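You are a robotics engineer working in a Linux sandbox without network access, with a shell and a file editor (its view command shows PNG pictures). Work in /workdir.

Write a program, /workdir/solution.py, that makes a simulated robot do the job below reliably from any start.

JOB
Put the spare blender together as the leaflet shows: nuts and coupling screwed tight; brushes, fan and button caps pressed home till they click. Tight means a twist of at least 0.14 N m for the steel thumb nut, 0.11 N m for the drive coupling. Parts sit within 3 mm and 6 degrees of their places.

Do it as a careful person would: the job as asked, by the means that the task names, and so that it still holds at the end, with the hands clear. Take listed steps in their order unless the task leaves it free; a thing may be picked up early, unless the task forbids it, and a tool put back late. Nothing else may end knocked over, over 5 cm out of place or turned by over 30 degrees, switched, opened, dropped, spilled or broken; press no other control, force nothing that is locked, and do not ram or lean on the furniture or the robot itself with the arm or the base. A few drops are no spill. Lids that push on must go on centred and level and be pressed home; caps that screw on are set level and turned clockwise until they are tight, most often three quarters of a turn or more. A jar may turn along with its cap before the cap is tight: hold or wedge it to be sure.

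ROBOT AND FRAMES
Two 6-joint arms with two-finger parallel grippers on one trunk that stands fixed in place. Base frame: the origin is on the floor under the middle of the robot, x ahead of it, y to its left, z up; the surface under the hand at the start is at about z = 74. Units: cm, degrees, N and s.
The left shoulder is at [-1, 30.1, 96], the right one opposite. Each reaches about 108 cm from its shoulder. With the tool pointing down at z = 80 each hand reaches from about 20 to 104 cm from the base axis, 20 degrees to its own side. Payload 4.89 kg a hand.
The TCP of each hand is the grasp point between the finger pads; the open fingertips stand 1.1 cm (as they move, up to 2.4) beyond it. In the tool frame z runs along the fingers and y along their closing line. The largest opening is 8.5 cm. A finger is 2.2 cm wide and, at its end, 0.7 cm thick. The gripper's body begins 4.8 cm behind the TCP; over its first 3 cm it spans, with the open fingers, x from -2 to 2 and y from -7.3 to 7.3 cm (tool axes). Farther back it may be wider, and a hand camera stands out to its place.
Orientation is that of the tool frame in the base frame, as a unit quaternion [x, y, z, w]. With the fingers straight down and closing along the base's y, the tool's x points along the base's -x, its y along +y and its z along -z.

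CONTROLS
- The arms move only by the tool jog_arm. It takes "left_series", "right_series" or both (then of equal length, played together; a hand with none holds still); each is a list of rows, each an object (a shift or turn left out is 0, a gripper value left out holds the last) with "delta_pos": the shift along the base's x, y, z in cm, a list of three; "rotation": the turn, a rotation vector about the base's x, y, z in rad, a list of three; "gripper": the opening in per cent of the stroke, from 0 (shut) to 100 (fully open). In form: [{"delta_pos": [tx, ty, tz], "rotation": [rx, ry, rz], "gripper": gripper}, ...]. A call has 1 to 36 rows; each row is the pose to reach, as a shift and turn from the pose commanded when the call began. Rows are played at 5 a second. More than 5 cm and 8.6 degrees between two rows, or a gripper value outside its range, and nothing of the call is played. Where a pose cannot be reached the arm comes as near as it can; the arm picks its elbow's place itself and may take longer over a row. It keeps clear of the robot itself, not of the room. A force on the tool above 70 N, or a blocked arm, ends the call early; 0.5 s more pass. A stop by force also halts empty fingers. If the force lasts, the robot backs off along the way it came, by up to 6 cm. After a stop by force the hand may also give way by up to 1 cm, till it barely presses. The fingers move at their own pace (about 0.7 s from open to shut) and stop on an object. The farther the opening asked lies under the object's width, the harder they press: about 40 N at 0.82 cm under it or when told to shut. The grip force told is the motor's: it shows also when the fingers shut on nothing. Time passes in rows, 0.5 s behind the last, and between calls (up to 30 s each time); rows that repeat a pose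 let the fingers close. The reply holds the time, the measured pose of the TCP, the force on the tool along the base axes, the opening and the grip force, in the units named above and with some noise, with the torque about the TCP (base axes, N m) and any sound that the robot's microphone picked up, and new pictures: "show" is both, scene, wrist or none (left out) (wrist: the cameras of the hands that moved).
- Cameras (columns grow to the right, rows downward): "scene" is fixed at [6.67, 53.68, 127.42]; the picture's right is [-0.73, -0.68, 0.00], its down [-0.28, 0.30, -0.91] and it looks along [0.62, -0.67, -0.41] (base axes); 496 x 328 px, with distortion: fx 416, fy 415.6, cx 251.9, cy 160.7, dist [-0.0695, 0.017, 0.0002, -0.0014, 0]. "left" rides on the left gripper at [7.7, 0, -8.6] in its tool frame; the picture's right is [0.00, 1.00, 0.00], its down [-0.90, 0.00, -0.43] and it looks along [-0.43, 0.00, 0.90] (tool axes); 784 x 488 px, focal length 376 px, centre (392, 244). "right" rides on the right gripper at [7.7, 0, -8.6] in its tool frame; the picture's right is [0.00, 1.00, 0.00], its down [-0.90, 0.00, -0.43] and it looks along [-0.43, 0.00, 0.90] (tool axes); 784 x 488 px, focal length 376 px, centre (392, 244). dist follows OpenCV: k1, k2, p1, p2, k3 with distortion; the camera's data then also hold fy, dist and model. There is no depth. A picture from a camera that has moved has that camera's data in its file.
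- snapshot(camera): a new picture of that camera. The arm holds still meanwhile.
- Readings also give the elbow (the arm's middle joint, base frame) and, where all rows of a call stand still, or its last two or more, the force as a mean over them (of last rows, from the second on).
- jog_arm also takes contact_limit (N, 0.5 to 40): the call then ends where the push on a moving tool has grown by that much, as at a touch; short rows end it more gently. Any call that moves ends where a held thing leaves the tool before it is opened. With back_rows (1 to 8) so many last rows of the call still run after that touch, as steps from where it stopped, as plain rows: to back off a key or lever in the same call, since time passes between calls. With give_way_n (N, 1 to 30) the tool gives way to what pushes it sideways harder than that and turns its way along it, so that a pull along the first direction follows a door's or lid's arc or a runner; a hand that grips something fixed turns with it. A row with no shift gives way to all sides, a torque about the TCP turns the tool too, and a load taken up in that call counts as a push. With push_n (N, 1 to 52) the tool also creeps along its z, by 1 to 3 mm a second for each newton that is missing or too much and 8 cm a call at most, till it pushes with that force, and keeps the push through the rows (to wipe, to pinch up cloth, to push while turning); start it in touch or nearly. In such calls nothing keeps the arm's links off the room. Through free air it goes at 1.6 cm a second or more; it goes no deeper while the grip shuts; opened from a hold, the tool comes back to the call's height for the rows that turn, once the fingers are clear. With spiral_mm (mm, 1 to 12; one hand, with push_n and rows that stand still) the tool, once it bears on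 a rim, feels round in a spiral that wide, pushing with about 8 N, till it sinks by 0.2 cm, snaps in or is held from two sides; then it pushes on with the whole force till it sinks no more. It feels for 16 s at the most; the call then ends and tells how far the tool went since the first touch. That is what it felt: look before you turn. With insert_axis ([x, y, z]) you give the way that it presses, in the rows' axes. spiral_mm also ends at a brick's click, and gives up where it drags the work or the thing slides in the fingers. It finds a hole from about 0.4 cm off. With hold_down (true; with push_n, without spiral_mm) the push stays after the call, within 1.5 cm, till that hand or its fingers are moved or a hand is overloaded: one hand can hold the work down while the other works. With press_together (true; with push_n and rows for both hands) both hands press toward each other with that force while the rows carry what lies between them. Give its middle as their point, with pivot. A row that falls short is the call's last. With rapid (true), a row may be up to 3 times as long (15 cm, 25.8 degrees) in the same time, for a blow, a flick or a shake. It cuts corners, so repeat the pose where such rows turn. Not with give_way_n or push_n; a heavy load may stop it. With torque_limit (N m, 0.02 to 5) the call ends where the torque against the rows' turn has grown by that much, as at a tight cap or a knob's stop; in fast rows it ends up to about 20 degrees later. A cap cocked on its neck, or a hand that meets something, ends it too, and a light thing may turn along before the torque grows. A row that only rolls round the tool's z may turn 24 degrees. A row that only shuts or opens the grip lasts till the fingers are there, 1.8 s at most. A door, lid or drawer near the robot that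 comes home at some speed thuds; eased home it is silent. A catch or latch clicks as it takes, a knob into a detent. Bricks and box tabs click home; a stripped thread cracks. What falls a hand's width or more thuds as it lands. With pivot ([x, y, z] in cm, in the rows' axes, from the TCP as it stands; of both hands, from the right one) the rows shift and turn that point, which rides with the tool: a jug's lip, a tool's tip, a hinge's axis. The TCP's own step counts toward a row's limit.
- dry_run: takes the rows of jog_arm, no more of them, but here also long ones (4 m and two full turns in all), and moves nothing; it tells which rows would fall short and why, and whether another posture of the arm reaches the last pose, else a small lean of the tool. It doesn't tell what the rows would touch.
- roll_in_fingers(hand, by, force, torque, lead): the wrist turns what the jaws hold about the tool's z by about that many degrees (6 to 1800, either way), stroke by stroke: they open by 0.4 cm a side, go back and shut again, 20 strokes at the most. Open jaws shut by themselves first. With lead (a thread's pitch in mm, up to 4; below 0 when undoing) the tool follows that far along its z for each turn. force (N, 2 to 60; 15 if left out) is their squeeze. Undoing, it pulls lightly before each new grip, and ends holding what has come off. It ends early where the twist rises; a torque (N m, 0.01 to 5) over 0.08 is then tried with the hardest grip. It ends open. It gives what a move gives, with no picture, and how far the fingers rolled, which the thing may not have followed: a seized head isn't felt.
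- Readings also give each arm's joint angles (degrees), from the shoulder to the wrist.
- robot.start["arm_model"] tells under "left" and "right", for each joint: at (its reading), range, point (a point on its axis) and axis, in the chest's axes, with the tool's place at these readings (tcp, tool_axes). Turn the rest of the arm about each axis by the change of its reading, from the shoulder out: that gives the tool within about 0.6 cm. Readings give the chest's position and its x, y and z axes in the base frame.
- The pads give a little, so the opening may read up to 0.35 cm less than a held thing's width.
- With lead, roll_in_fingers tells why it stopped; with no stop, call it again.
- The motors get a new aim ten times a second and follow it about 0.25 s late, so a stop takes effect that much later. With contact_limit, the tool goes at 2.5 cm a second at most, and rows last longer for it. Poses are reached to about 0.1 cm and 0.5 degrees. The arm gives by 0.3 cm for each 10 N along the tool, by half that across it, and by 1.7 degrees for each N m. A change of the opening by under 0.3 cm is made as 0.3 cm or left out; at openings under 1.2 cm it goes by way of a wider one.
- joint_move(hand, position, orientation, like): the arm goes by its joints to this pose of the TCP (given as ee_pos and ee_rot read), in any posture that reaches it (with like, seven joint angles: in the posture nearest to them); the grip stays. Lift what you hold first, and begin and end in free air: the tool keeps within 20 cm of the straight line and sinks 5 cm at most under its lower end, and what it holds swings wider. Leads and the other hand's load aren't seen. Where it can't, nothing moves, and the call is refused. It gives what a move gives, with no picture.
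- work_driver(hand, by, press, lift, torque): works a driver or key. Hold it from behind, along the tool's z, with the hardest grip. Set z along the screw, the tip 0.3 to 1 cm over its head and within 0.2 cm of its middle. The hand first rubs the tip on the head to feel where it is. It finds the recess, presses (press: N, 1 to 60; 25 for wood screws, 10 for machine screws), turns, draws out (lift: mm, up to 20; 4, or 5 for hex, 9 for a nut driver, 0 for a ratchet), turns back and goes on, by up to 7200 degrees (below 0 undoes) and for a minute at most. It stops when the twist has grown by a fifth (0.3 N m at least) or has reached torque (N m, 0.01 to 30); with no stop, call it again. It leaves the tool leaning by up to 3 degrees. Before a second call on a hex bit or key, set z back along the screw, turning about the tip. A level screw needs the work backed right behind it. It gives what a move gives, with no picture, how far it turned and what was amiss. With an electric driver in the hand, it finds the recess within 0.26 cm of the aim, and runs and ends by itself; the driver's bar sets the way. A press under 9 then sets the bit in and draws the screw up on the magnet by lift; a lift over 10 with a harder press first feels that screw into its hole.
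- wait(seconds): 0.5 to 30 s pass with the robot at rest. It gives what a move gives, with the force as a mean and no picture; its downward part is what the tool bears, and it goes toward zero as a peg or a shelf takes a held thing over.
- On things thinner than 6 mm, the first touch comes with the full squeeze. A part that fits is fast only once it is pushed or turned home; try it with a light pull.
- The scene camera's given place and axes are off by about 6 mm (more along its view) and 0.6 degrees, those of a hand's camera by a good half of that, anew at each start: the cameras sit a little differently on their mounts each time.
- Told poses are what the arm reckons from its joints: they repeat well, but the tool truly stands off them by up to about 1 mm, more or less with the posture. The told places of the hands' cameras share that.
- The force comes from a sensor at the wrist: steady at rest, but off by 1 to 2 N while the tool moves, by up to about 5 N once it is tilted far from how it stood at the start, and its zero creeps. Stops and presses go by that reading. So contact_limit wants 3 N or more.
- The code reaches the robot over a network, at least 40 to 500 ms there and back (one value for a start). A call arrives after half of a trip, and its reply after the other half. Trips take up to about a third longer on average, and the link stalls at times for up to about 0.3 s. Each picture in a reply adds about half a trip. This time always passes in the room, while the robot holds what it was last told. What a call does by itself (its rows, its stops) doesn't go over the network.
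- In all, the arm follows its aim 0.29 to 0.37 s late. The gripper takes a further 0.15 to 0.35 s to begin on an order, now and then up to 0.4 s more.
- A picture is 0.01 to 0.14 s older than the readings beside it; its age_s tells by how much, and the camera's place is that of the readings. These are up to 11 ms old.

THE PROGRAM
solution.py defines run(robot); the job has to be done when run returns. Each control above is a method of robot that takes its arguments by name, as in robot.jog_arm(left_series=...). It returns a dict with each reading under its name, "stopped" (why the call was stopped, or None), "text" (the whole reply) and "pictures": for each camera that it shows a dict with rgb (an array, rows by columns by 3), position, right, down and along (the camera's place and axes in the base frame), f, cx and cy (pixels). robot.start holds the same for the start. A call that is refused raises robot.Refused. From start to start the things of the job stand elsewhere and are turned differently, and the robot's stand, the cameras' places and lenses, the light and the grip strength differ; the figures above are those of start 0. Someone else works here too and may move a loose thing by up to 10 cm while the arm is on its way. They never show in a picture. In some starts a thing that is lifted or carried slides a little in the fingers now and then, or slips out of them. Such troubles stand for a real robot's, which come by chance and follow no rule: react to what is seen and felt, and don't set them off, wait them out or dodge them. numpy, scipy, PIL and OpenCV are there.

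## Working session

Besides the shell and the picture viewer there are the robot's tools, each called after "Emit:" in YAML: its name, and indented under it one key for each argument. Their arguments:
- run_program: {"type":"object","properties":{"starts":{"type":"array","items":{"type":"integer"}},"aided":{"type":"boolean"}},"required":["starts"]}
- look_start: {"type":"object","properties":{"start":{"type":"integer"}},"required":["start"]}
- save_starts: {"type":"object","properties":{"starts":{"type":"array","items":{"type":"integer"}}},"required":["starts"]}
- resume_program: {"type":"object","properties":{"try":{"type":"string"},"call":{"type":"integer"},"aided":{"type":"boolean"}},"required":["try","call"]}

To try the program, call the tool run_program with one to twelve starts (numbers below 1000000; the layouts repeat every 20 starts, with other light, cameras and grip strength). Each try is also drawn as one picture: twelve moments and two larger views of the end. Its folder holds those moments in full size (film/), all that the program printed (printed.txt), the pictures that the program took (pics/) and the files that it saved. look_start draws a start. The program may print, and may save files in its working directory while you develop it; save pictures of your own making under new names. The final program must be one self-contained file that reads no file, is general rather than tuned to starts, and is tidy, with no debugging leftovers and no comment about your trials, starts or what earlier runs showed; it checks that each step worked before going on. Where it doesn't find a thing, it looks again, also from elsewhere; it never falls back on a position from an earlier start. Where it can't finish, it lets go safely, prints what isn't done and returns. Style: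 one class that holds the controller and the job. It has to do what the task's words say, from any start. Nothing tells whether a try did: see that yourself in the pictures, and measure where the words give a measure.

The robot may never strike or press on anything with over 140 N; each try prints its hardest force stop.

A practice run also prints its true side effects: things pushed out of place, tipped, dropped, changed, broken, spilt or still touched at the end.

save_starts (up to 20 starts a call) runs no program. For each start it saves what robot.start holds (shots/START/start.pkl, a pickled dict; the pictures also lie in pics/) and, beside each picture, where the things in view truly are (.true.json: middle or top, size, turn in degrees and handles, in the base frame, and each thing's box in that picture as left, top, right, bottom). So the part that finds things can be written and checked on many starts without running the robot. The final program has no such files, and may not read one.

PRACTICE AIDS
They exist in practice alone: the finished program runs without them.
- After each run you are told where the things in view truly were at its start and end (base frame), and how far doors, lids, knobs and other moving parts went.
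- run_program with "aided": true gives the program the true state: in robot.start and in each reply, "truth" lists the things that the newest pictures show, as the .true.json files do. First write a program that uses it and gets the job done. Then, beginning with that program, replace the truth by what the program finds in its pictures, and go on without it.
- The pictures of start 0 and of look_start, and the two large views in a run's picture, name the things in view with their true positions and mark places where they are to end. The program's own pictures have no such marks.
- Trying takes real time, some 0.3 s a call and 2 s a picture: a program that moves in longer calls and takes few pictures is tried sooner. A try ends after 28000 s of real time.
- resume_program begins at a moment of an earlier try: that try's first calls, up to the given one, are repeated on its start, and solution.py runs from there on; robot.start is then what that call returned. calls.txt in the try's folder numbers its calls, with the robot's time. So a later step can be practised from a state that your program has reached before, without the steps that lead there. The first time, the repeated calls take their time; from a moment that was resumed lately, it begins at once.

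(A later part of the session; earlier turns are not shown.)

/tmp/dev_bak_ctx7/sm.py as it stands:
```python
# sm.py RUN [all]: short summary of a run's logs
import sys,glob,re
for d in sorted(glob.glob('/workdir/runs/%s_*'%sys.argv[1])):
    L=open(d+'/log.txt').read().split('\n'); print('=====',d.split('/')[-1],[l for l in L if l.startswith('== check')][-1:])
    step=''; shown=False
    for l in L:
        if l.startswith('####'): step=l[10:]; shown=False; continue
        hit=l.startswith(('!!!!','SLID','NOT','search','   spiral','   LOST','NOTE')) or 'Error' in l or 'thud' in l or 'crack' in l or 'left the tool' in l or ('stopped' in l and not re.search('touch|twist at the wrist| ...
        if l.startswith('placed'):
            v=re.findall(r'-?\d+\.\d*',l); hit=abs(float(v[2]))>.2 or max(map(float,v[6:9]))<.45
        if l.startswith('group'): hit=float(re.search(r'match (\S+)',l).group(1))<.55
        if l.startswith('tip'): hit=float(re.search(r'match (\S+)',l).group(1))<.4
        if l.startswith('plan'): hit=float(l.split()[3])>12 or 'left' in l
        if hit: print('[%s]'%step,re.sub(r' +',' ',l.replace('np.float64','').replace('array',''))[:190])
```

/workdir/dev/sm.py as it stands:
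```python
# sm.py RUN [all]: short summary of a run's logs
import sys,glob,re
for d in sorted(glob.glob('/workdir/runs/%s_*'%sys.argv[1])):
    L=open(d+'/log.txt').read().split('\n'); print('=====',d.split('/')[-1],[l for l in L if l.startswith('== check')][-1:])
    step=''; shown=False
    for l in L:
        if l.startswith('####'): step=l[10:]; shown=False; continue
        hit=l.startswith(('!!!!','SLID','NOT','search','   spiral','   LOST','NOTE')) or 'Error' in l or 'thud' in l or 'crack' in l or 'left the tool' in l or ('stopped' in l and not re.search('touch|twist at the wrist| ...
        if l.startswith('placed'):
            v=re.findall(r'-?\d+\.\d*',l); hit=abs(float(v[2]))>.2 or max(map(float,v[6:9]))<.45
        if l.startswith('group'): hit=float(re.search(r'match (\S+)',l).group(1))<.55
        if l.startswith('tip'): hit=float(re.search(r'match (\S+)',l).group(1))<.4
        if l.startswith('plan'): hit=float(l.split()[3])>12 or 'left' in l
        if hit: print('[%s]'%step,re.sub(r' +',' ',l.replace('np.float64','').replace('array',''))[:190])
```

Emit:
run_program:
  starts: [53,54,55,56,57,58,59,40]
  aided: true

```text
start 53: the program ran to its end; ended at 2951 s after 1188 calls; force stops 0; side effects: none; picture: runs/023_start53/film.png
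truly, at the start (base frame, cm): rubber mount middle [49.0, -7.9, 74.7], turned -134.0 degrees; rubber mount middle [63.3, -1.8, 74.7], turned 72.0 degrees; rubber mount middle [78.5, -7.1, 74.7], turned -37.0 degrees; rubber mount middle [76.7, -0.9, 74.7], turned -107.0 degrees; blender motor middle [84.0, -30.9, 79.2], turned 8.0 degrees; circuit board middle [83.8, -6.0, 77.0], turned -80.0 degrees; capacitor middle [71.8, 10.3, 75.6], turned 159.0 degrees; blender housing middle [85.2, 15.4, 78.6], turned -97.0 degrees; blender deck middle [79.0, -44.8, 75.1], turned -84.0 degrees; shaft seal middle [72.5, 19.0, 74.4], turned 66.0 degrees; carbon brush middle [54.0, -6.3, 74.7], turned 125.0 degrees; carbon brush middle [80.9, 1.5, 74.7], turned 135.0 degrees; cooling fan middle [83.2, -19.7, 74.7], turned -75.0 degrees; steel thumb nut middle [61.3, -29.0, 75.0], turned -129.0 degrees; steel thumb nut middle [61.0, -51.1, 75.0], turned -132.0 degrees; drive coupling middle [52.9, -30.0, 75.0], turned -95.0 degrees
truly, at the end (base frame, cm): blender housing middle [69.0, -17.2, 80.2], turned 90.0 degrees; blender deck middle [69.0, -17.2, 85.9], turned -90.0 degrees; shaft seal middle [71.2, -17.3, 85.8], turned 78.0 degrees; steel thumb nut middle [66.4, -22.8, 86.4], turned 156.0 degrees; steel thumb nut middle [66.3, -11.8, 86.4], turned -169.0 degrees; drive coupling middle [71.1, -17.3, 87.3], turned -154.0 degrees; green button cap middle [63.1, -12.4, 86.1], turned -151.0 degrees; blue button cap middle [63.2, -15.6, 86.1], turned -84.0 degrees; yellow button cap middle [63.2, -18.8, 86.1], turned -66.0 degrees; red button cap middle [62.3, -21.0, 86.0], turned 76.0 degrees; oak stave middle [62.1, 45.3, 78.2], turned -90.0 degrees; oak stave middle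 [62.1, 40.8, 78.2], turned -90.0 degrees; oak stave middle [62.1, 36.3, 78.2], turned -90.0 degrees; oak stave middle [62.1, 31.8, 78.2], turned -90.0 degrees; oak stave middle [66.9, 45.3, 78.2], turned -90.0 degrees; oak stave middle [66.9, 40.8, 78.2], turned -90.0 degrees
Not finished: the red could not be put in. Still to be put in: red.

start 54: the program ran to its end; ended at 1814 s after 880 calls; force stops 0; side effects: none; picture: runs/023_start54/film.png
truly, at the start (base frame, cm): rubber mount middle [56.1, 11.3, 74.7], turned -105.0 degrees; rubber mount middle [34.2, -22.0, 74.7], turned 157.0 degrees; rubber mount middle [40.0, -13.2, 74.7], turned -12.0 degrees; rubber mount middle [59.9, 9.4, 74.7], turned 93.0 degrees; blender motor middle [50.8, -37.8, 79.1], turned 92.0 degrees; circuit board middle [76.3, -14.4, 77.0], turned -79.0 degrees; capacitor middle [73.4, 17.0, 75.6], turned 124.0 degrees; blender housing middle [71.8, 4.4, 78.6], turned 11.0 degrees; blender deck middle [70.5, -53.5, 75.1], turned 90.0 degrees; shaft seal middle [58.0, 4.7, 74.4], turned -77.0 degrees; carbon brush middle [45.9, -0.7, 74.7], turned 77.0 degrees; carbon brush middle [53.8, -6.7, 74.7], turned -53.0 degrees; cooling fan middle [61.0, -37.0, 74.7], turned -30.0 degrees; steel thumb nut middle [71.1, -17.2, 75.0], turned 92.0 degrees; steel thumb nut middle [55.8, -51.1, 75.0], turned 147.0 degrees; drive coupling middle [75.6, -33.1, 75.0], turned 5.0 degrees
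truly, at the end (base frame, cm): circuit board middle [52.8, -20.3, 78.5], turned -90.0 degrees; blender housing middle [59.0, -22.0, 80.2], turned -90.0 degrees; blender deck middle [59.0, -22.0, 85.9], turned -91.0 degrees; shaft seal middle [61.2, -22.0, 85.8], turned 155.0 degrees; steel thumb nut middle [56.3, -27.5, 86.4], turned 161.0 degrees; steel thumb nut middle [56.4, -16.5, 86.4], turned 174.0 degrees; drive coupling middle [61.2, -22.0, 87.3], turned 28.0 degrees; green button cap middle [53.3, -17.2, 86.1], turned 170.0 degrees; blue button cap middle [53.2, -20.4, 86.1], turned -115.0 degrees; yellow button cap middle [53.1, -23.6, 86.2], turned -118.0 degrees; red button cap middle [53.1, -26.8, 86.1], turned -111.0 degrees; oak stave middle [52.1, 35.8, 78.2], turned -90.0 degrees; oak stave middle [52.1, 31.3, 78.2], turned -90.0 degrees; oak stave middle [56.9, 35.8, 78.2], turned -90.0 degrees; oak stave middle [56.9, 31.3, 78.2], turned -90.0 degrees; oak stave middle [52.1, 26.8, 78.2], turned -90.0 degrees
The blender is put together.

start 55: the program ran to its end; ended at 1865 s after 857 calls; force stops 0; side effects: none; picture: runs/023_start55/film.png
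truly, at the start (base frame, cm): rubber mount middle [64.4, 12.0, 74.7], turned -100.0 degrees; rubber mount middle [60.4, 12.3, 74.7], turned -76.0 degrees; rubber mount middle [51.5, -13.4, 74.7], turned -3.0 degrees; rubber mount middle [47.2, 14.7, 74.7], turned 10.0 degrees; blender motor middle [55.6, -31.1, 79.2], turned -122.0 degrees; circuit board middle [82.7, -10.0, 77.0], turned -80.0 degrees; capacitor middle [75.3, -7.7, 75.6], turned 33.0 degrees; blender housing middle [76.9, 16.4, 78.6], turned -82.0 degrees; blender deck middle [76.2, -48.8, 75.1], turned 8.0 degrees; shaft seal middle [51.9, -0.5, 74.4], turned -58.0 degrees; carbon brush middle [43.0, 9.8, 74.7], turned -50.0 degrees; carbon brush middle [63.4, -30.9, 74.7], turned -100.0 degrees; cooling fan middle [71.2, -33.3, 74.7], turned -49.0 degrees; steel thumb nut middle [82.7, -35.2, 75.0], turned 153.0 degrees; steel thumb nut middle [79.6, -29.1, 75.0], turned -70.0 degrees; drive coupling middle [78.3, -22.9, 75.0], turned -23.0 degrees
truly, at the end (base frame, cm): circuit board middle [57.8, -15.4, 78.5], turned -90.0 degrees; blender housing middle [64.0, -16.9, 80.2], turned -90.0 degrees; blender deck middle [64.0, -17.0, 85.9], turned -90.0 degrees; shaft seal middle [66.2, -17.0, 85.8], turned 12.0 degrees; steel thumb nut middle [61.4, -11.5, 86.4], turned 104.0 degrees; steel thumb nut middle [61.4, -22.5, 86.4], turned 43.0 degrees; drive coupling middle [66.2, -17.0, 87.3], turned -49.0 degrees; green button cap middle [58.2, -12.2, 86.1], turned 93.0 degrees; blue button cap middle [58.2, -15.4, 86.1], turned 158.0 degrees; yellow button cap middle [58.2, -18.6, 86.1], turned 57.0 degrees; red button cap middle [58.2, -21.8, 86.1], turned 72.0 degrees; oak stave middle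 [57.1, 36.3, 78.2], turned -90.0 degrees; oak stave middle [57.1, 31.8, 78.2], turned -90.0 degrees; oak stave middle [61.9, 40.8, 78.2], turned -90.0 degrees; oak stave middle [61.9, 36.3, 78.2], turned -90.0 degrees; stave block middle [59.5, 38.5, 74.9], turned -90.0 degrees
The blender is put together.

start 56: the program ran to its end; ended at 1826 s after 861 calls; force stops 0; side effects: none; picture: runs/023_start56/film.png
truly, at the start (base frame, cm): rubber mount middle [75.3, -8.7, 74.7], turned -169.0 degrees; rubber mount middle [50.7, -12.0, 74.7], turned -1.0 degrees; rubber mount middle [77.8, 4.0, 74.7], turned 54.0 degrees; rubber mount middle [55.4, 0.5, 74.7], turned 59.0 degrees; blender motor middle [76.1, -35.4, 79.2], turned -49.0 degrees; circuit board middle [78.5, -16.9, 77.0], turned -92.0 degrees; capacitor middle [54.1, -5.2, 75.6], turned 106.0 degrees; blender housing middle [79.0, 15.3, 78.6], turned -86.0 degrees; blender deck middle [83.2, -50.6, 75.1], turned 90.0 degrees; shaft seal middle [56.3, 14.6, 74.4], turned -161.0 degrees; carbon brush middle [45.7, -15.1, 74.7], turned 144.0 degrees; carbon brush middle [79.6, -1.3, 74.7], turned 61.0 degrees; cooling fan middle [63.7, -41.0, 74.7], turned 3.0 degrees; steel thumb nut middle [50.7, -38.5, 75.0], turned -119.0 degrees; steel thumb nut middle [63.2, -27.6, 75.0], turned -175.0 degrees; drive coupling middle [50.6, -48.9, 75.0], turned -10.0 degrees
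truly, at the end (base frame, cm): rubber mount middle [68.9, -14.3, 76.3], turned -42.0 degrees; circuit board middle [57.8, -15.3, 78.5], turned -90.0 degrees; blender housing middle [64.0, -16.9, 80.2], turned -91.0 degrees; blender deck middle [64.0, -16.9, 85.9], turned -91.0 degrees; shaft seal middle [66.2, -16.9, 85.8], turned -106.0 degrees; carbon brush middle [66.1, -13.6, 80.7], turned 58.0 degrees; steel thumb nut middle [61.3, -22.4, 86.4], turned -78.0 degrees; steel thumb nut middle [61.4, -11.4, 86.4], turned -44.0 degrees; drive coupling middle [66.2, -16.9, 87.3], turned -20.0 degrees; green button cap middle [58.3, -11.9, 86.1], turned 84.0 degrees; blue button cap middle [58.2, -15.1, 86.1], turned 102.0 degrees; yellow button cap middle [58.1, -18.3, 86.1], turned 70.0 degrees; red button cap middle [58.1, -21.5, 86.1], turned 127.0 degrees; oak stave middle [57.1, 40.8, 78.2], turned -90.0 degrees; oak stave middle [57.1, 36.3, 78.2], turned -90.0 degrees; oak stave middle [57.1, 31.8, 78.2], turned -90.0 degrees
The blender is put together.

start 57: the program ran to its end; ended at 2193 s after 1051 calls; force stops 0; side effects: none; picture: runs/023_start57/film.png
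truly, at the start (base frame, cm): rubber mount middle [79.6, -5.5, 74.7], turned -4.0 degrees; rubber mount middle [69.7, 23.4, 74.7], turned 148.0 degrees; rubber mount middle [66.7, -2.2, 74.7], turned -37.0 degrees; rubber mount middle [58.0, -35.3, 74.7], turned 79.0 degrees; blender motor middle [89.7, -19.8, 79.1], turned 36.0 degrees; circuit board middle [82.4, 2.8, 77.0], turned -95.0 degrees; capacitor middle [63.3, 9.7, 75.6], turned 51.0 degrees; blender housing middle [98.2, 16.5, 78.6], turned 82.0 degrees; blender deck middle [84.9, -46.5, 75.1], turned -88.0 degrees; shaft seal middle [60.5, 19.2, 74.4], turned 172.0 degrees; carbon brush middle [92.0, -9.8, 74.7], turned 170.0 degrees; carbon brush middle [68.7, 3.2, 74.7], turned -64.0 degrees; cooling fan middle [80.4, -32.8, 74.7], turned -116.0 degrees; steel thumb nut middle [53.7, -18.0, 75.0], turned 72.0 degrees; steel thumb nut middle [69.9, -43.7, 75.0], turned -88.0 degrees; drive coupling middle [65.1, -45.3, 75.0], turned 89.0 degrees
truly, at the end (base frame, cm): rubber mount middle [73.4, -14.2, 76.3], turned -106.0 degrees; blender motor middle [76.1, -16.9, 82.1], turned 92.0 degrees; circuit board middle [67.8, -15.4, 78.5], turned -90.0 degrees; blender housing middle [74.0, -16.9, 80.2], turned 90.0 degrees; blender deck middle [74.0, -17.0, 85.9], turned -90.0 degrees; carbon brush middle [76.3, -20.3, 80.8], turned 145.0 degrees; steel thumb nut middle [71.4, -22.5, 86.4], turned -162.0 degrees; steel thumb nut middle [71.3, -11.5, 86.4], turned -77.0 degrees; drive coupling middle [76.1, -16.9, 87.3], turned -159.0 degrees; green button cap middle [68.1, -12.2, 86.1], turned -156.0 degrees; blue button cap middle [68.2, -15.4, 86.1], turned -138.0 degrees; yellow button cap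 middle [68.2, -18.6, 86.1], turned -9.0 degrees; red button cap middle [68.2, -21.8, 86.1], turned -71.0 degrees; oak stave middle [67.1, 40.8, 78.2], turned -90.0 degrees; oak stave middle [67.1, 36.3, 78.2], turned -90.0 degrees; oak stave middle [67.1, 31.8, 78.2], turned -90.0 degrees
The blender is put together.

start 58: the program ran to its end; ended at 1137 s after 738 calls; force stops 0; side effects: none; picture: runs/023_start58/film.png
truly, at the start (base frame, cm): rubber mount middle [54.5, -1.3, 74.7], turned -52.0 degrees; rubber mount middle [45.7, 0.9, 74.7], turned -123.0 degrees; rubber mount middle [47.4, -14.4, 74.7], turned 180.0 degrees; rubber mount middle [69.0, -6.4, 74.7], turned 147.0 degrees; blender motor middle [72.1, -31.3, 79.1], turned 80.0 degrees; circuit board middle [78.8, -5.9, 77.0], turned -94.0 degrees; capacitor middle [73.6, -6.8, 75.6], turned -59.0 degrees; blender housing middle [81.1, 15.3, 78.6], turned 106.0 degrees; blender deck middle [82.1, -49.4, 75.1], turned -81.0 degrees; shaft seal middle [71.0, 2.8, 74.4], turned 163.0 degrees; carbon brush middle [83.6, 3.3, 74.7], turned -113.0 degrees; carbon brush middle [39.4, -8.4, 74.7], turned -176.0 degrees; cooling fan middle [80.0, -15.2, 74.7], turned -111.0 degrees; steel thumb nut middle [55.8, -46.7, 75.0], turned -154.0 degrees; steel thumb nut middle [78.7, -22.9, 75.0], turned -130.0 degrees; drive coupling middle [46.4, -21.9, 75.0], turned 133.0 degrees
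truly, at the end (base frame, cm): rubber mount middle [63.5, -19.7, 76.3], turned -112.0 degrees; blender motor middle [66.3, -16.9, 82.1], turned 90.0 degrees; circuit board middle [71.7, -7.8, 74.8], turned -54.0 degrees; capacitor middle [58.3, -21.5, 77.2], turned -71.0 degrees; blender housing middle [81.1, 15.3, 78.6], turned 106.0 degrees; blender deck middle [82.1, -49.4, 75.1], turned -81.0 degrees; shaft seal middle [71.0, 2.8, 74.4], turned 163.0 degrees; carbon brush middle [66.3, -20.3, 80.8], turned -163.0 degrees; carbon brush middle [66.3, -13.6, 80.8], turned 59.0 degrees; cooling fan middle [66.3, -16.9, 83.3], turned -112.0 degrees; steel thumb nut middle [55.8, -46.7, 75.0], turned -154.0 degrees; steel thumb nut middle [78.7, -22.9, 75.0], turned -130.0 degrees; drive coupling middle [46.4, -21.9, 75.0], turned 133.0 degrees; green button cap middle [56.5, -27.7, 74.6], turned -24.0 degrees; blue button cap middle [48.2, -50.7, 74.6], turned 92.0 degrees; yellow button cap middle [68.7, -41.6, 74.6], turned 25.0 degrees
Not finished: the board could not be put in. Still to be put in: board, housing, deck, nut, nut, seal, coupling, green, blue, yellow, red.

start 59: the program ran to its end; ended at 2225 s after 946 calls; force stops 0; side effects: none; picture: runs/023_start59/film.png
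truly, at the start (base frame, cm): rubber mount middle [49.6, 5.1, 74.7], turned -169.0 degrees; rubber mount middle [51.3, 14.7, 74.7], turned -178.0 degrees; rubber mount middle [53.9, -1.8, 74.7], turned 144.0 degrees; rubber mount middle [60.0, -38.1, 74.7], turned -40.0 degrees; blender motor middle [78.1, -25.6, 79.1], turned 92.0 degrees; circuit board middle [78.1, -8.5, 77.0], turned -109.0 degrees; capacitor middle [56.0, 17.2, 75.6], turned -156.0 degrees; blender housing middle [80.3, 14.9, 78.6], turned -94.0 degrees; blender deck middle [76.0, -46.4, 75.1], turned -79.0 degrees; shaft seal middle [56.0, -7.2, 74.4], turned -85.0 degrees; carbon brush middle [60.8, 12.6, 74.7], turned 131.0 degrees; carbon brush middle [51.1, -17.7, 74.7], turned 96.0 degrees; cooling fan middle [76.7, 2.8, 74.7], turned -179.0 degrees; steel thumb nut middle [45.9, -23.5, 75.0], turned -55.0 degrees; steel thumb nut middle [54.9, -27.9, 75.0], turned -118.0 degrees; drive coupling middle [55.0, -43.6, 75.0], turned 118.0 degrees
truly, at the end (base frame, cm): circuit board middle [57.8, -15.4, 78.5], turned -90.0 degrees; blender housing middle [64.0, -17.0, 80.2], turned -90.0 degrees; blender deck middle [64.0, -17.0, 85.9], turned -91.0 degrees; shaft seal middle [66.2, -17.0, 85.8], turned -26.0 degrees; steel thumb nut middle [61.4, -22.5, 86.4], turned -7.0 degrees; steel thumb nut middle [61.4, -11.5, 86.4], turned 37.0 degrees; drive coupling middle [66.2, -17.0, 87.3], turned -132.0 degrees; green button cap middle [58.2, -12.2, 86.1], turned -25.0 degrees; blue button cap middle [58.2, -15.4, 86.1], turned 58.0 degrees; yellow button cap middle [58.2, -18.6, 86.1], turned 88.0 degrees; red button cap middle [58.1, -21.8, 86.1], turned 79.0 degrees; oak stave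 middle [57.1, 45.3, 78.2], turned -90.0 degrees; oak stave middle [57.1, 40.8, 78.2], turned -90.0 degrees; oak stave middle [57.1, 36.3, 78.2], turned -90.0 degrees; oak stave middle [61.9, 45.3, 78.2], turned -90.0 degrees; oak stave middle [57.1, 31.8, 78.2], turned -90.0 degrees
The blender is put together.

start 40: the program ran to its end; ended at 1070 s after 655 calls; force stops 0; side effects: none; picture: runs/023_start40/film.png
truly, at the start (base frame, cm): rubber mount middle [52.2, 6.1, 74.7], turned 128.0 degrees; rubber mount middle [60.0, -18.1, 74.7], turned -147.0 degrees; rubber mount middle [91.3, -19.2, 74.7], turned -19.0 degrees; rubber mount middle [82.5, -3.2, 74.7], turned -116.0 degrees; blender motor middle [84.3, -40.6, 79.2], turned -168.0 degrees; circuit board middle [89.3, -12.0, 77.0], turned -90.0 degrees; capacitor middle [78.7, -6.6, 75.6], turned 156.0 degrees; blender housing middle [86.8, 10.1, 78.6], turned -99.0 degrees; blender deck middle [89.7, -54.8, 75.1], turned -85.0 degrees; shaft seal middle [59.3, -6.1, 74.4], turned 162.0 degrees; carbon brush middle [52.4, -18.1, 74.7], turned -53.0 degrees; carbon brush middle [55.0, -10.7, 74.7], turned -79.0 degrees; cooling fan middle [88.4, -26.6, 74.7], turned -127.0 degrees; steel thumb nut middle [74.9, -51.2, 75.0], turned 3.0 degrees; steel thumb nut middle [83.4, -11.5, 75.0], turned -159.0 degrees; drive coupling middle [51.4, -43.6, 75.0], turned 12.0 degrees
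truly, at the end (base frame, cm): rubber mount middle [73.5, -24.7, 76.3], turned -108.0 degrees; blender motor middle [76.3, -21.9, 82.1], turned -90.0 degrees; circuit board middle [87.1, -12.1, 74.9], turned -87.0 degrees; capacitor middle [68.3, -26.5, 77.2], turned 168.0 degrees; blender housing middle [86.8, 10.1, 78.6], turned -99.0 degrees; blender deck middle [89.7, -54.8, 75.1], turned -85.0 degrees; shaft seal middle [59.3, -6.1, 74.4], turned 162.0 degrees; carbon brush middle [76.3, -18.6, 80.7], turned 58.0 degrees; carbon brush middle [76.3, -25.3, 80.7], turned -164.0 degrees; cooling fan middle [76.3, -21.9, 83.3], turned -66.0 degrees; steel thumb nut middle [74.9, -51.2, 75.0], turned 3.0 degrees; steel thumb nut middle [83.3, -11.5, 75.0], turned -158.0 degrees; drive coupling middle [51.4, -43.6, 75.0], turned 12.0 degrees; green button cap middle [71.2, -34.3, 74.6], turned 123.0 degrees; blue button cap middle [66.1, -11.2, 74.6], turned 16.0 degrees; yellow button cap middle [63.2, -56.0, 74.6], turned -88.0 degrees
Not finished: the board could not be put in. Still to be put in: board, housing, deck, nut, nut, seal, coupling, green, blue, yellow, red.
```

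```bash
cd /workdir; python3 dev/sm.py 023 | cut -c1-170 | awk '/=====/{n=0} {n++; if(n<=26) print}'
```

```text
===== 023_start40 ['== checkpoint 607 t 991.5 cpu 93']
[3 mount]  spiral #146 p [-0. 0.12 -0.8 ] F [ 1. -0.3 0.8] T [0.03, 0.09, 0.01] w 1.47 g 22.9
[5 brush] plan brush right 19.46 relay [73.69 -7.9 75.23] tool z [ 0.42 -0.57 -0.71] x [-0.69 0.14 -0.71] #179 t 302
[6 brush] plan brush right 19.49 relay [73.66 -7.95 75.34] tool z [ 0.13 -0.7 -0.71] x [-0.69 0.14 -0.71] #235 t 408
[7 fan] placed fan [-0.01 -0.01 -0.12] [-0.42 0.38 -0. ] match [0.42 0.41 0.41] 150 paint 0.71
[8 capacitor] placed capacitor [-0.01 0.04 -0.25] [ 0.1 1.3 -0. ] match [0.8 0.81 0.59] 85 paint 0.72
[9 board]  #370 jog_arm stopped in row 6: the held thing left the tool
[9 board] !!!! the right hand was stopped on its way #370 t 649
[9 board] SLID [ 0. 0.02 -0.43] [-0.06 -0. 0.1 ] #372 t 656
[9 board] group [-0.08 0.02 -0.07] [ 0. 0. -0.59] match 0.53 85
[9 board] !!!! the board is not where it was #380 t 672
[9 board] search board False None [((0.19), ([ 88.52, -12.21, 76.95]), (1.0)), ((0.28), ([ 84.29, -10.4 , 76.95]), (1.0)), ((0.05), ([ 85.01, -15.9 , 76.94]), (1.0))]
[9 board] search board True None [((0.21), ([85.71, -9.04, 76.94]), (1.0)), ((0.16), ([ 35.49, -42.7 , 76.94]), (1.0)), ((0.15), ([ 35.13, -38.2 , 76.95]), (1.0))]
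[9 board] !!!! the board is not to be seen #425 t 730
[9 board] search board False None [((0.15), ([ 88.44, -12.23, 76.95]), (1.0)), ((0.28), ([ 84.3 , -10.4 , 76.94]), (1.0)), ((0.05), ([ 85. , -15.87, 76.94]), (1.0))]
[9 board] search board True None [((0.23), ([ 35.12, -44.55, 76.94]), (1.0)), ((0.23), ([ 35.09, -30.78, 76.94]), (1.0)), ((0.21), ([ 35.23, -38.69, 76.94]), (1.0))]
[9 board] !!!! the board is not to be seen #470 t 795
[9 board] search board False None [((0.15), ([ 88.41, -12.23, 76.94]), (1.0)), ((0.28), ([ 84.29, -10.43, 76.95]), (1.0)), ((0.05), ([ 85.04, -15.96, 76.94]), (1.0))]
[9 board] search board True None [((0.22), ([ 85.98, -15.45, 76.94]), (1.0)), ((0.09), ([ 90.48, -11.16, 76.94]), (1.0)), ((0.01), ([86.06, -9.18, 76.94]), (1.0))]
[9 board] !!!! the board is not to be seen #517 t 861
[9 board] search board False None [((0.15), ([ 88.41, -12.25, 76.95]), (1.0)), ((0.29), ([ 84.29, -10.44, 76.95]), (1.0)), ((0.06), ([ 85.03, -15.93, 76.95]), (1.0))]
[9 board] search board True None [((0.18), ([ 89. , -10.94, 76.95]), (1.0)), ((0.18), ([84.06, -9.09, 76.94]), (1.0)), ((0.16), ([ 35.26, -43.29, 76.95]), (1.0))]
[9 board] !!!! the board is not to be seen #562 t 926
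[9 board] search board False None [((0.15), ([ 88.44, -13.4 , 76.95]), (1.0)), ((0.29), ([ 84.34, -10.43, 76.94]), (1.0)), ((0.05), ([ 85.04, -15.96, 76.95]), (1.0))]
[9 board] search board True None [((0.26), ([ 35.01, -44.75, 76.94]), (1.0)), ((0.23), ([ 35. , -29.8 , 76.94]), (1.0)), ((0.21), ([ 35.37, -38.17, 76.94]), (1.0))]
[9 board] !!!! the board is not to be seen #607 t 992
===== 023_start53 ['== checkpoint 1142 t 2859.6 cpu 146']
[1 mount]  spiral #99 p [-0.18 -0.18 -0.77] F [ 1.7 -3. 9.3] T [-0.06, 0.03, -0.01] w 1.61 g 27.0
[3 mount] SLID [ 0. -0. -0.17] [ 0. 0.01 -0. ] #151 t 329
[5 brush] plan brush right 19.93 relay [68.56 -2.94 75.22] tool z [-0.41 0.58 -0.71] x [-0.69 0.15 -0.71] #198 t 420
[6 brush] plan brush right 49.36 relay [78.92 2.25 74.68] tool z [-0.19 0.18 -0.97] x [-0.97 0. -0.26] #258 t 554
[6 brush] plan brush right 19.60 relay [68.63 1.81 75.24] tool z [ 0.71 -0. -0.71] x [ 0.47 -0.52 0.71] #274 t 594
[6 brush] SLID [ 0.22 0.01 -0.23] [-0. -0.01 0.01] #292 t 637
[6 brush] !!!! the brush is not where it was #306 t 667
[6 brush] search brush False None [((0.69), ([65.77, 6.57, 74.63]), (0.0)), ((0.71), ([65.75, 6.56, 74.65]), (0.0)), ((0.71), ([65.76, 6.56, 74.63]), (-0.0))]
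[6 brush] plan brush right 22.05 relay [68.62 -3.02 75.13] tool z [-0.27 0.42 -0.87] x [ 0.48 -0.1 0.87] #314 t 682
[7 fan] placed fan [ 0.03 -0.02 0.13] [-0.09 0.8 0. ] match [0.41 0.41 0.41] 156 paint 0.70
[13 nut] SLID [-0. -0.01 0.21] [-0.01 0.01 -0. ] #594 t 1497
[14 seal]  spiral #637 p [-0.2 -0.1 1.07] F [ 2. -1.3 6.7] T [0.3, -0.17, -0.01] w 2.57 g 47.1
[15 coupling] placed coupling [ 0.11 -0.01 0.11] [0.26 1.13 0. ] match [0.35 0.38 0.39] 158 paint 0.73
[19 red] plan red right 12.20 direct [ 63. -22.07 85.49] tool z [ 0. 0. -1.] x [-0.67 0.74 0. ] #823 t 2276
[19 red] SLID [-0. 0. 0.69] [-0. 0.02 0. ] #844 t 2319
[19 red]  spiral #850 p [-0.11 0.14 -0.5 ] F [-0.8 -1.8 0.6] T [0.27, -0.1, -0.02] w 2.05 g 44.1
[19 red] placed red [-0.15 0.09 0.49] [-0.12 -0.15 -0. ] match [0.11 0.1 0.05] 105 paint 0.41
[19 red] !!!! the red is not in its place #868 t 2369
[19 red] search red False None []
[19 red] search red False deck []
[19 red] search red True None []
[19 red] search red True deck []
[19 red] search red True block []
[19 red] !!!! the red is not to be seen #913 t 2442
[19 red] search red False None []
===== 023_start54 ['== checkpoint 856 t 1778.9 cpu 89']
[5 brush] plan brush right 19.18 relay [58.75 -3.18 75.22] tool z [ 0.15 0.69 -0.71] x [ 0.47 -0.53 0.71] #192 t 291
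[5 brush] SLID [ 0.14 -0.01 -0.15] [ 0. 0.02 -0.01] #209 t 322
[6 brush] plan brush right 19.54 relay [58.78 -8. 75.14] tool z [ 0.43 -0.56 -0.71] x [-0.69 0.15 -0.71] #254 t 388
[7 fan]  spiral #338 p [-0.06 -0.12 0.4 ] F [-0.5 -0.9 0.4] T [0.07, 0.03, 0.0] w 5.32 g 44.3
[8 capacitor] placed capacitor [-0.06 0.01 -0.27] [ 0.97 1.38 -0. ] match [0.82 0.82 0.76] 87 paint 0.69
[9 board] SLID [0. 0.01 0.24] [-0.08 -0. -0.03] #403 t 627
[14 seal]  #649 jog_arm stopped in row 3: the held thing left the tool
[19 red] plan red right 12.94 direct [ 53.18 -26.86 85.5 ] tool z [ 0. -0. -1.] x [-0.66 0.75 0. ] #836 t 1749
===== 023_start55 ['== checkpoint 842 t 1842.9 cpu 96']
[1 mount]  spiral #100 p [-0.04 -0.08 -0.78] F [ 0. -0.3 1.5] T [0.06, -0.01, 0.01] w 1.56 g 22.5
[5 brush] plan brush right 19.31 relay [63.72 -2.9 75.2 ] tool z [ 0.45 -0.54 -0.71] x [-0.69 0.15 -0.71] #185 t 289
[6 brush] plan brush right 45.77 relay [ 60.51 -31.5 74.68] tool z [ 0. 0. -1.] x [-1. -0. -0.] #250 t 396
[6 brush] plan brush right 45.81 relay [ 60.51 -31.5 74.68] tool z [ 0. 0. -1.] x [-1. 0. -0.] #254 t 407
[6 brush] plan brush right 19.64 relay [63.8 -2.95 75.24] tool z [-0.71 0. -0.71] x [-0.69 0.14 -0.71] #273 t 440
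[14 seal]  spiral #609 p [-0.08 -0.05 0.85] F [0.1 0.2 6.7] T [0.04, 0.16, -0.01] w 2.55 g 35.3
[15 coupling] SLID [ 0. -0. -0.15] [-0.01 0.04 -0. ] #638 t 1383
[15 coupling] tip [ 0.01 -0.11 0.17] match 0.33 47
[16 green]  LOST #672 p [ 58.8 -39.33 76.67] F [0.8 0. 0.4] T [0.04, 0.14, -0.01] w 1.03 g 0.1
[16 green] !!!! the green is not in the fingers #672 t 1548
[16 green] !!!! the green is not where it was #675 t 1555
[16 green] search green False None [((0.84), ([ 65.94, -41.83, 74.59]), (1.0)), ((0.83), ([ 65.96, -41.83, 74.56]), (1.0)), ((0.83), ([ 65.95, -41.83, 74.57]), (1.0))]
[19 red] plan red right 18.58 relay [ 47. -17.5 74. ] tool z [ 0.03 -0.26 -0.97] x [-0.94 0.2 -0.26] #800 t 1768
[19 red] plan red right 13.25 direct [ 58.24 -21.82 85.49] tool z [ 0. -0. -1.] x [-0.67 0.74 0. ] #819 t 1808
===== 023_start56 ['== checkpoint 843 t 1800.2 cpu 97']
[1 mount]  spiral #104 p [-0.08 -0.14 -0.78] F [-0.1 -0.5 1. ] T [0.03, 0.03, 0.02] w 1.6 g 19.7
[5 brush] plan brush right 21.63 relay [63.7 -2.81 75.24] tool z [ 0.24 0.44 -0.87] x [ 0.49 -0.1 0.87] #185 t 280
[5 brush] SLID [ 0.18 -0. -0.11] [ 0. -0. -0.] #197 t 306
[5 brush] SLID [-0. 0. 0.17] [-0. 0.01 -0. ] #220 t 344
[5 brush]  spiral #229 p [ 0.02 -0.19 0.41] F [ 1.3 -0.4 0.3] T [0.0, 0.07, 0.02] w 1.4 g 43.0
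[6 brush] plan brush right 21.78 relay [63.75 -2.85 75.27] tool z [-0.4 0.29 -0.87] x [ 0.49 -0.1 0.87] #244 t 380
[6 brush] SLID [ 0.15 -0. -0.08] [0. 0. 0.01] #267 t 416
[8 capacitor] placed capacitor [-0.02 -0. -0.24] [-0.4 1.07 0. ] match [0.79 0.78 0.72] 89 paint 0.70
[11 deck] NOTE via 80 1
[11 deck] NOTE via 72 1
[11 deck] NOTE via 64 1
[11 deck] NOTE via 56 1
[15 coupling] placed coupling [-0.02 -0.08 0.13] [ 0.75 0.89 -0. ] match [0.36 0.42 0.41] 157 paint 0.75
[18 yellow] SLID [-0. -0. -0.16] [0.01 0.02 0. ] #784 t 1693
[18 yellow]  spiral #790 p [-0.15 -0.16 0.2 ] F [ 0.4 -0.3 0.5] T [0.24, 0.03, 0.02] w 2.08 g 41.3
[19 red] plan red right 17.01 relay [ 48. -17. 74.] tool z [ 0.03 -0.26 -0.97] x [-0.94 0.2 -0.26] #805 t 1728
===== 023_start57 ['== checkpoint 1026 t 2155.5 cpu 126']
[3 mount] NOTE via 80 1
[3 mount] NOTE via 72 1
[3 mount] NOTE via 64 1
[3 mount] NOTE via 56 1
[5 brush] plan brush right 20.04 relay [73.68 -2.86 75.21] tool z [ 0.31 -0.64 -0.71] x [-0.69 0.15 -0.71] #183 t 282
[6 brush] plan brush right 46.18 relay [ 91.98 -17.05 74.68] tool z [ 0.05 0.25 -0.97] x [-0.7 -0.7 -0.16] #250 t 393
[6 brush] plan brush right 21.77 relay [73.75 -2.88 75.29] tool z [ 0.35 -0.35 -0.87] x [ 0.48 -0.1 0.87] #275 t 437
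[7 fan]  spiral #365 p [ 0.08 -0.19 0.35] F [0. 0.2 1.9] T [-0.05, 0.02, 0.02] w 5.31 g 41.0
[7 fan]  #376 jog_arm stopped in row 3: the held thing left the tool
[8 capacitor]  #393 jog_arm stopped in row 3: the held thing left the tool
[8 capacitor] !!!! the right hand was stopped on its way #393 t 640
[8 capacitor] search capacitor False None []
[8 capacitor] search capacitor False plate [((0.58), ([ 68.27, -21.49, 77.17]), (1.0)), ((0.61), ([ 68.3 , -21.49, 77.1 ]), (1.0)), ((0.33), ([ 66.46, -14.38, 76.32]), (-
[8 capacitor] placed capacitor [-0.02 0.02 -0.22] [ 0.7 1.4 -0. ] match [0.79 0.79 0.59] 91 paint 0.72
[9 board]  spiral #462 p [ 0.02 -0.02 0.17] F [0. 1. 1.7] T [-0.05, 0.01, 0.0] w 0.21 g 35.8
[11 deck]  spiral #555 p [-0.24 -0.06 0.13] F [0.5 1. 2.7] T [-0.29, 0.26, 0.04] w 0.55 g 40.6
[12 nut]  #577 jog_arm heard: thud | stopped in row 10: the held thing left the tool
[12 nut] !!!! the right hand was stopped on its way #577 t 959
[12 nut] search nut False None [((0.9), ([ 62.13, -20.15, 74.94]), (1.0)), ((0.9), ([ 62.13, -20.15, 74.94]), (1.0)), ((0.91), ([ 62.13, -20.16, 74.95]), (1.0))]
[12 nut]  #615 jog_arm stopped in row 4: the held thing left the tool
[12 nut] !!!! the right hand was stopped on its way #615 t 1031
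[12 nut] !!!! the nut is not where it was #618 t 1038
[12 nut] search nut False None [((0.93), ([ 56.5 , -18.07, 75.08]), (-0.0)), ((0.77), ([ 56.51, -18.08, 75.02]), (-0.0)), ((0.76), ([ 56.51, -18.09, 75.02]), (-0.0))]
[14 seal]  #790 jog_arm stopped in row 1: the held thing left the tool
[15 coupling] tip [-0.15 -0.14 0.03] match 0.17 52
===== 023_start58 ['== checkpoint 690 t 1063.5 cpu 94']
[1 mount]  spiral #101 p [-0.09 -0.05 -0.77] F [-0.2 -0.2 0.3] T [0.0, -0.05, 0.01] w 1.6 g 26.2
[2 mount]  spiral #135 p [-0.05 -0.02 -0.73] F [0.1 0. 0.6] T [-0.01, 0.1, 0.01] w 1.47 g 21.5
[5 brush] plan brush right 19.28 relay [63.56 -2.82 75.2 ] tool z [-0.71 -0.05 -0.71] x [-0.69 0.15 -0.71] #199 t 316
[6 brush] plan brush right 47.55 relay [ 47.95 -14.3 74.68] tool z [ 0.19 0.46 -0.87] x [0.61 0.61 0.5 ] #276 t 441
[6 brush] plan brush right 20.00 relay [63.71 -2.94 75.21] tool z [-0.5 -0.5 -0.71] x [-0.69 0.15 -0.71] #289 t 469
[7 fan]  #383 jog_arm stopped in row 3: the held thing left the tool
[8 capacitor] placed capacitor [ 0.02 0.02 -0.34] [0.24 1.27 0. ] match [0.81 0.81 0.6 ] 88 paint 0.70
[9 board]  #443 jog_arm stopped in row 7: the held thing left the tool
[9 board] !!!! the right hand was stopped on its way #443 t 723
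[9 board] SLID [-0. -0.02 -0.21] [ 0.04 0. -0.1 ] #445 t 726
[9 board] !!!! the board is not where it was #459 t 749
[9 board] search board False None [((0.28), ([70.08, -5.38, 76.95]), (1.0)), ((0.3), ([ 72.17, -17.75, 76.94]), (1.0)), ((0.17), ([ 72.15, -11.53, 76.95]), (1.0))]
[9 board] search board True None [((0.15), ([102.25, -55.67, 76.95]), (1.0)), ((0.26), ([70.71, -9.04, 76.95]), (1.0)), ((0.15), ([70.92, -4.98, 76.95]), (1.0))]
[9 board] !!!! the board is not to be seen #504 t 805
[9 board] search board False None [((0.31), ([ 72.16, -17.9 , 76.94]), (1.0)), ((0.25), ([70.13, -5.82, 76.94]), (1.0)), ((0.14), ([ 72.09, -11.52, 76.95]), (1.0))]
[9 board] search board True None [((0.29), ([70.17, -8.52, 76.95]), (1.0)), ((0.11), ([104.11, -55.86, 76.94]), (1.0)), ((0.13), ([77.59, -6.76, 76.95]), (1.0))]
[9 board] !!!! the board is not to be seen #549 t 867
[9 board] search board False None [((0.25), ([70.13, -5.82, 76.95]), (1.0)), ((0.13), ([ 72.09, -11.5 , 76.94]), (1.0)), ((0.14), ([74.2 , -6.3 , 76.94]), (1.0))]
[9 board] search board True None [((0.49), ([70.99, -8.66, 76.95]), (1.0)), ((0.18), ([ 26.34, -26.58, 76.95]), (1.0)), ((0.13), ([100.64, -55.29, 76.95]), (1.0))]
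[9 board] !!!! the board is not where it was #600 t 947
[9 board] search board False None [((0.21), ([70.28, -5.09, 76.95]), (1.0)), ((0.18), ([77.68, -5.65, 76.94]), (1.0)), ((0.07), ([ 72.72, -11.67, 76.94]), (1.0))]
[9 board] search board True None [((0.12), ([ 72.19, -11.28, 76.94]), (1.0)), ((0.12), ([102.12, -55.47, 76.94]), (1.0)), ((0.06), ([71.08, -4.15, 76.95]), (1.0))]
[9 board] !!!! the board is not to be seen #645 t 1002
[9 board] search board False None [((0.2), ([69.94, -5.53, 76.95]), (1.0)), ((0.2), ([77.74, -4.89, 76.94]), (1.0)), ((0.06), ([ 72.78, -11.35, 76.95]), (1.0))]
[9 board] search board True None [((0.14), ([103.9 , -56.07, 76.95]), (1.0)), ((0.08), ([102.27, -51.24, 76.94]), (1.0)), ((0.09), ([73.74, -6.91, 76.94]), (1.0))]
===== 023_start59 ['== checkpoint 922 t 2183.3 cpu 103']
[2 mount]  LOST #123 p [51.2 14.74 76.8 ] F [ 0.2 0. -0.2] T [0.0, 0.03, 0.03] w 1.05 g 0.1
[2 mount] !!!! the mount is not in the fingers #123 t 224
[2 mount] !!!! the mount is not where it was #126 t 231
[2 mount] search mount False None [((0.95), ([51.54, 22.96, 74.68]), (1.0)), ((0.94), ([51.52, 22.97, 74.66]), (1.0))]
[5 brush] plan brush right 21.73 relay [63.63 -2.88 75.21] tool z [-0.33 0.38 -0.87] x [ 0.49 -0.1 0.87] #228 t 411
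[6 brush] plan brush right 22.27 relay [63.73 -2.88 75.23] tool z [-0.05 0.5 -0.87] x [ 0.49 -0.1 0.87] #286 t 526
[7 fan]  #391 jog_arm stopped in row 3: the held thing left the tool
[8 capacitor] placed capacitor [-0.03 0.02 -0.23] [-0.5 1.05 0. ] match [0.8 0.79 0.58] 87 paint 0.72
[9 board]  #433 jog_arm stopped in row 5: the held thing left the tool
[9 board] placed board [-0.03 0.04 -0.34] [ 0.4 0.32 -0.68] match [0.25 0.13 0.12] 237 paint 0.07
[9 board] !!!! the board is not in its place #445 t 828
[9 board] search board False None [((0.26), ([ 64.96, -24.03, 76.94]), (1.0)), ((0.13), ([ 61.12, -24.08, 76.95]), (1.0)), ((0.17), ([ 56.33, -16.34, 76.95]), (1.0))]
[9 board] search board True None [((0.54), ([78.48, -8.64, 76.94]), (1.0)), ((0.24), ([ 67.83, -46.82, 76.95]), (1.0)), ((0.11), ([101.93, -55.43, 76.95]), (1.0))]
[14 seal]  #734 jog_arm stopped in row 2: the held thing left the tool
[15 coupling] tip [ 0.02 0.16 -0.09] match 0.35 48
[19 red] plan red right 13.41 direct [ 58.11 -21.79 85.46] tool z [ 0. 0. -1.] x [-0.67 0.75 0. ] #909 t 2157
```

```bash
cd /workdir; for s in 40 58 59; do echo "== $s"; awk '/#### step 9/{p=1} /search board/{if(p) exit} p' runs/023_start$s/log.txt | cut -c1-200 | sed 's/  */ /g'; done
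```

```text
== 40
#### step 9 board
plan board right 3.14 direct [ 68.47 -20.46 75.79] tool z [ 0.12 0.01 -0.99] x [ 0. -1. 0.] #355 t 622
seen board [ 90.02 -11.99 74.18] [-0.55 0.01 -0.04] [-0.58 2.04 -1. ] match 0.82 paint 0.72 spread [0.65 0.23 0.8 ]
seen board [ 90.01 -11.99 74.31] [-0.56 0.01 0.09] [ 0.2 0.76 -0.05] match 0.78 paint 0.68 spread [0.13 0.12 0.23]
 grip #367 p [0.01 0.03 0.02] F [ 0.2 -0.4 0.6] T [0.06, 0.03, 0.02] w 0.21 g 42.5
held False board [0.03 0.01 0. ] [ 0.01 -0. 0. ] match [0.75] 57
held True board [-0. 0. 0.03] [0.02 0. 0.01] match [0.74 0.73 0.74 0.75] 57
 lifted #369 p [0.01 0.01 2.41] F [ 0.2 -0.5 0.2] T [0.08, 0.01, 0.0] w 0.21 g 42.5
 #370 jog_arm stopped in row 6: the held thing left the tool
!!!! the right hand was stopped on its way #370 t 649
held True board [ 0. 0.02 -0.39] [-0.04 -0. 0.11] match [0.51 0.51 0.51 0.51] 90
SLID [ 0. 0.02 -0.43] [-0.06 -0. 0.1 ] #372 t 656
group [-0.08 0.02 -0.07] [ 0. 0. -0.59] match 0.53 85
host holder [ 0. -0. -0.01 -0.01 -0.01 0. ] match 0.53 85 spread [0.13 0.22 0.47]
 down #374 p [ 0.01 -0.04 -0. ] F [ 0.1 -0.1 0.7] T [0.02, 0.02, 0.01] w 0.0 g 39.0
plan board right 8.79 relay [ 90. -12.03 74.72] tool z [-0.06 0.26 -0.96] x [-0.01 -0.97 -0.26] #376 t 662
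seen board [ 89.23 -12.98 74.14] [-0.77 -0.95 0.02] [0.85 0.49 0.81] match 0.52 paint 0.22 spread [0.79 0.1 1.26]
stances board [(0.11, 0.26, 0.1, 1, -18)]
seen board [ 90.08 -11.98 74.1 ] [ 0.08 0.05 -0.03] [ 0.66 -1.4 4.61] match 0.26 paint 0.10 spread [0.16 0.3 0.44]
!!!! the board is not where it was #380 t 672
== checkpoint 380 t 672.3 cpu 53
stances board [(0.19, 0.36, 0.53, 1, -57)]
stances board [(0.28, 0.15, 0.51, 1, -77)]
stances board [(0.05, 0.18, 0.04, 1, -75)]
== 58
#### step 9 board
plan board right 3.09 direct [ 58.43 -15.4 75.72] tool z [ 0.09 0.03 -0.99] x [ 0. -1. -0.] #421 t 687
seen board [79.46 -5.95 74.21] [-0.18 -0.19 0.01] [-1.81 1.63 2.62] match 0.83 paint 0.65 spread [0.47 0.17 0.74]
seen board [79.47 -5.97 74.32] [-0.17 -0.21 0.12] [-0.17 0.46 0.21] match 0.80 paint 0.64 spread [0.15 0.11 0.19]
 grip #440 p [-0.01 0.05 0.01] F [ 0.4 0.3 -0.3] T [-0.05, 0.04, 0.01] w 0.19 g 43.9
held False board [ 0.04 -0.04 0. ] [-0.01 -0.01 -0.01] match [0.76] 59
held True board [0. 0. 0.08] [-0. -0. -0.02] match [0.77 0.77 0.77 0.78] 59
 lifted #442 p [-0.01 0.01 2.53] F [ 0.2 0.1 -1. ] T [-0.03, 0.03, 0.01] w 0.19 g 44.2
 #443 jog_arm stopped in row 7: the held thing left the tool
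!!!! the right hand was stopped on its way #443 t 723
held True board [-0. -0.02 -0.14] [ 0.03 0. -0.12] match [0.9 0.9 0.9 0.9] 88
SLID [-0. -0.02 -0.21] [ 0.04 0. -0.1 ] #445 t 726
group [-0.01 0.02 -0.3 ] [ 0. 0.01 -3.43] match 0.87 84
host holder [ 0. 0.01 -0.02 0.02 -0.01 0.01] match 0.87 84 spread [0.1 0.2 0.39]
 down #453 p [-0.04 0.04 0.03] F [ 0.3 0.4 -0.1] T [-0.06, 0.05, 0.03] w 0.0 g 40.8
plan board right 3.08 direct [ 58.43 -15.4 75.72] tool z [ 0.06 -0. -1. ] x [ 0. -1. -0.] #455 t 741
seen board [79.56 -6.99 73.88] [ 0.12 -1.05 0.01] [-1.28 -0.6 0.56] match 0.47 paint 0.02 spread [0.59 0.11 1.23]
stances board [(0.14, 0.49, 0.05, 1, 142)]
seen board [79.3 -6.97 73.87] [-0.14 -1.02 -0. ] [-0.98 2.02 -3.64] match 0.49 paint 0.05 spread [0.13 0.11 0.32]
!!!! the board is not where it was #459 t 749
== checkpoint 459 t 748.7 cpu 53
stances board [(0.28, 0.26, 0.42, 1, -65)]
stances board [(0.3, 0.56, 0.16, 1, 173)]
stances board [(0.17, 0.33, 0.1, 1, -179)]
== 59
#### step 9 board
plan board right 3.20 direct [ 58.46 -15.42 75.71] tool z [ 0.08 -0.02 -1. ] x [ 0. -1. 0.] #423 t 784
seen board [78.77 -8.68 74.18] [-0.21 -0.03 -0.02] [-0.23 0.99 -1.06] match 0.85 paint 0.61 spread [0.44 0.29 0.78]
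seen board [78.77 -8.7 74.31] [-0.22 -0.06 0.11] [0.05 0.71 0.06] match 0.78 paint 0.60 spread [0.14 0.13 0.2 ]
 grip #431 p [ 0.03 -0.01 -0.02] F [-0.4 -0.3 -0.7] T [0.03, -0.05, 0.03] w 0.2 g 40.5
held False board [ 0.07 -0.03 0. ] [-0. -0.01 -0.01] match [0.74] 57
held True board [-0. 0. 0.04] [ 0. 0. -0.] match [0.74 0.74 0.74 0.74] 57
 #433 jog_arm stopped in row 5: the held thing left the tool
 lifted #433 p [-0.05 -0.02 2.51] F [-0.7 -0.3 -1.5] T [0.03, -0.11, -0.01] w 0.0 g 37.9
held True board [ 0. -0.02 -0. ] [ 0.1 -0. -0.06] match [0.68 0.69 0.67 0.67] 95
group [ 0.03 0.06 -0.04] [-0.1 0.06 0.22] match 0.69 869
host plate [-0. -0.01 0.02 -0.03 0.25 -0.01] match 0.81 349 spread [0.07 0.07 0.17]
== checkpoint 435 t 810.3 cpu 61
 down #437 p [-0.01 -0.01 -0.3 ] F [-0.3 -0.2 -0.8] T [0.03, -0.02, 0.02] w 0.0 g 37.9
 push 8 #438 p [-0.03 -0.01 -1.64] F [-0.4 -0.3 -1. ] T [0.03, -0.04, 0.0] w 0.0 g 37.7
placed board [-0.03 0.04 -0.34] [ 0.4 0.32 -0.68] match [0.25 0.13 0.12] 237 paint 0.07
 TRUTH [([78.1, -8.5, 77.0], 6, -109.0)]
!!!! the board is not in its place #445 t 828
== checkpoint 445 t 827.7 cpu 61
stances board [(0.26, 0.67, 0.15, 1, 89)]
stances board [(0.13, 0.37, 0.07, 1, 108)]
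stances board [(0.17, 0.22, 0.05, 1, 39)]
```

```bash
cd /workdir; sed -n '362,376p' runs/023_start40/calls.txt | cut -c1-260; echo; sed -n '437,447p' runs/023_start58/calls.txt | cut -c1-260; echo; sed -n '428,436p' runs/023_start59/calls.txt | cut -c1-260; grep -c "left the tool" runs/021_*/log.txt runs/020_*/log.txt runs/023_*/log.txt | tr '\n' ' '
```

```text
362 637.4 s jog_arm
363 639.4 s jog_arm
364 640.6 s jog_arm
365 641.8 s jog_arm
366 643.0 s jog_arm
367 644.9 s jog_arm
368 645.1 s snapshot
369 647.1 s jog_arm
370 649.2 s jog_arm
371 655.6 s jog_arm
372 655.7 s snapshot
373 657.4 s jog_arm
374 659.3 s jog_arm
375 661.1 s jog_arm
376 662.5 s jog_arm

437 713.9 s jog_arm
438 715.0 s jog_arm
439 716.2 s jog_arm
440 718.1 s jog_arm
441 718.3 s snapshot
442 721.1 s jog_arm
443 723.2 s jog_arm
444 725.9 s jog_arm
445 726.0 s snapshot
446 728.7 s jog_arm
447 729.8 s jog_arm

428 798.0 s jog_arm
429 800.2 s jog_arm
430 801.6 s jog_arm
431 803.5 s jog_arm
432 803.8 s snapshot
433 806.0 s jog_arm
434 810.3 s jog_arm
435 810.6 s snapshot
436 812.7 s jog_arm
runs/021_start25/log.txt:0 runs/021_start26/log.txt:0 runs/021_start27/log.txt:0 runs/021_start28/log.txt:0 runs/021_start29/log.txt:0 runs/021_start30/log.txt:0 runs/021_start31/log.txt:0 runs/021_start32/log.txt:0 runs/020_start20/log.txt:0 runs/020_start21/log.txt:1 runs/020_start23/log.txt:0 runs/020_start24/log.txt:0 runs/023_start40/log.txt:1 runs/023_start53/log.txt:0 runs/023_start54/log.txt:1 runs/023_start55/log.txt:0 runs/023_start56/log.txt:0 runs/023_start57/log.txt:5 runs/023_start58/log.txt:2 runs/023_start59/log.txt:3 
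```

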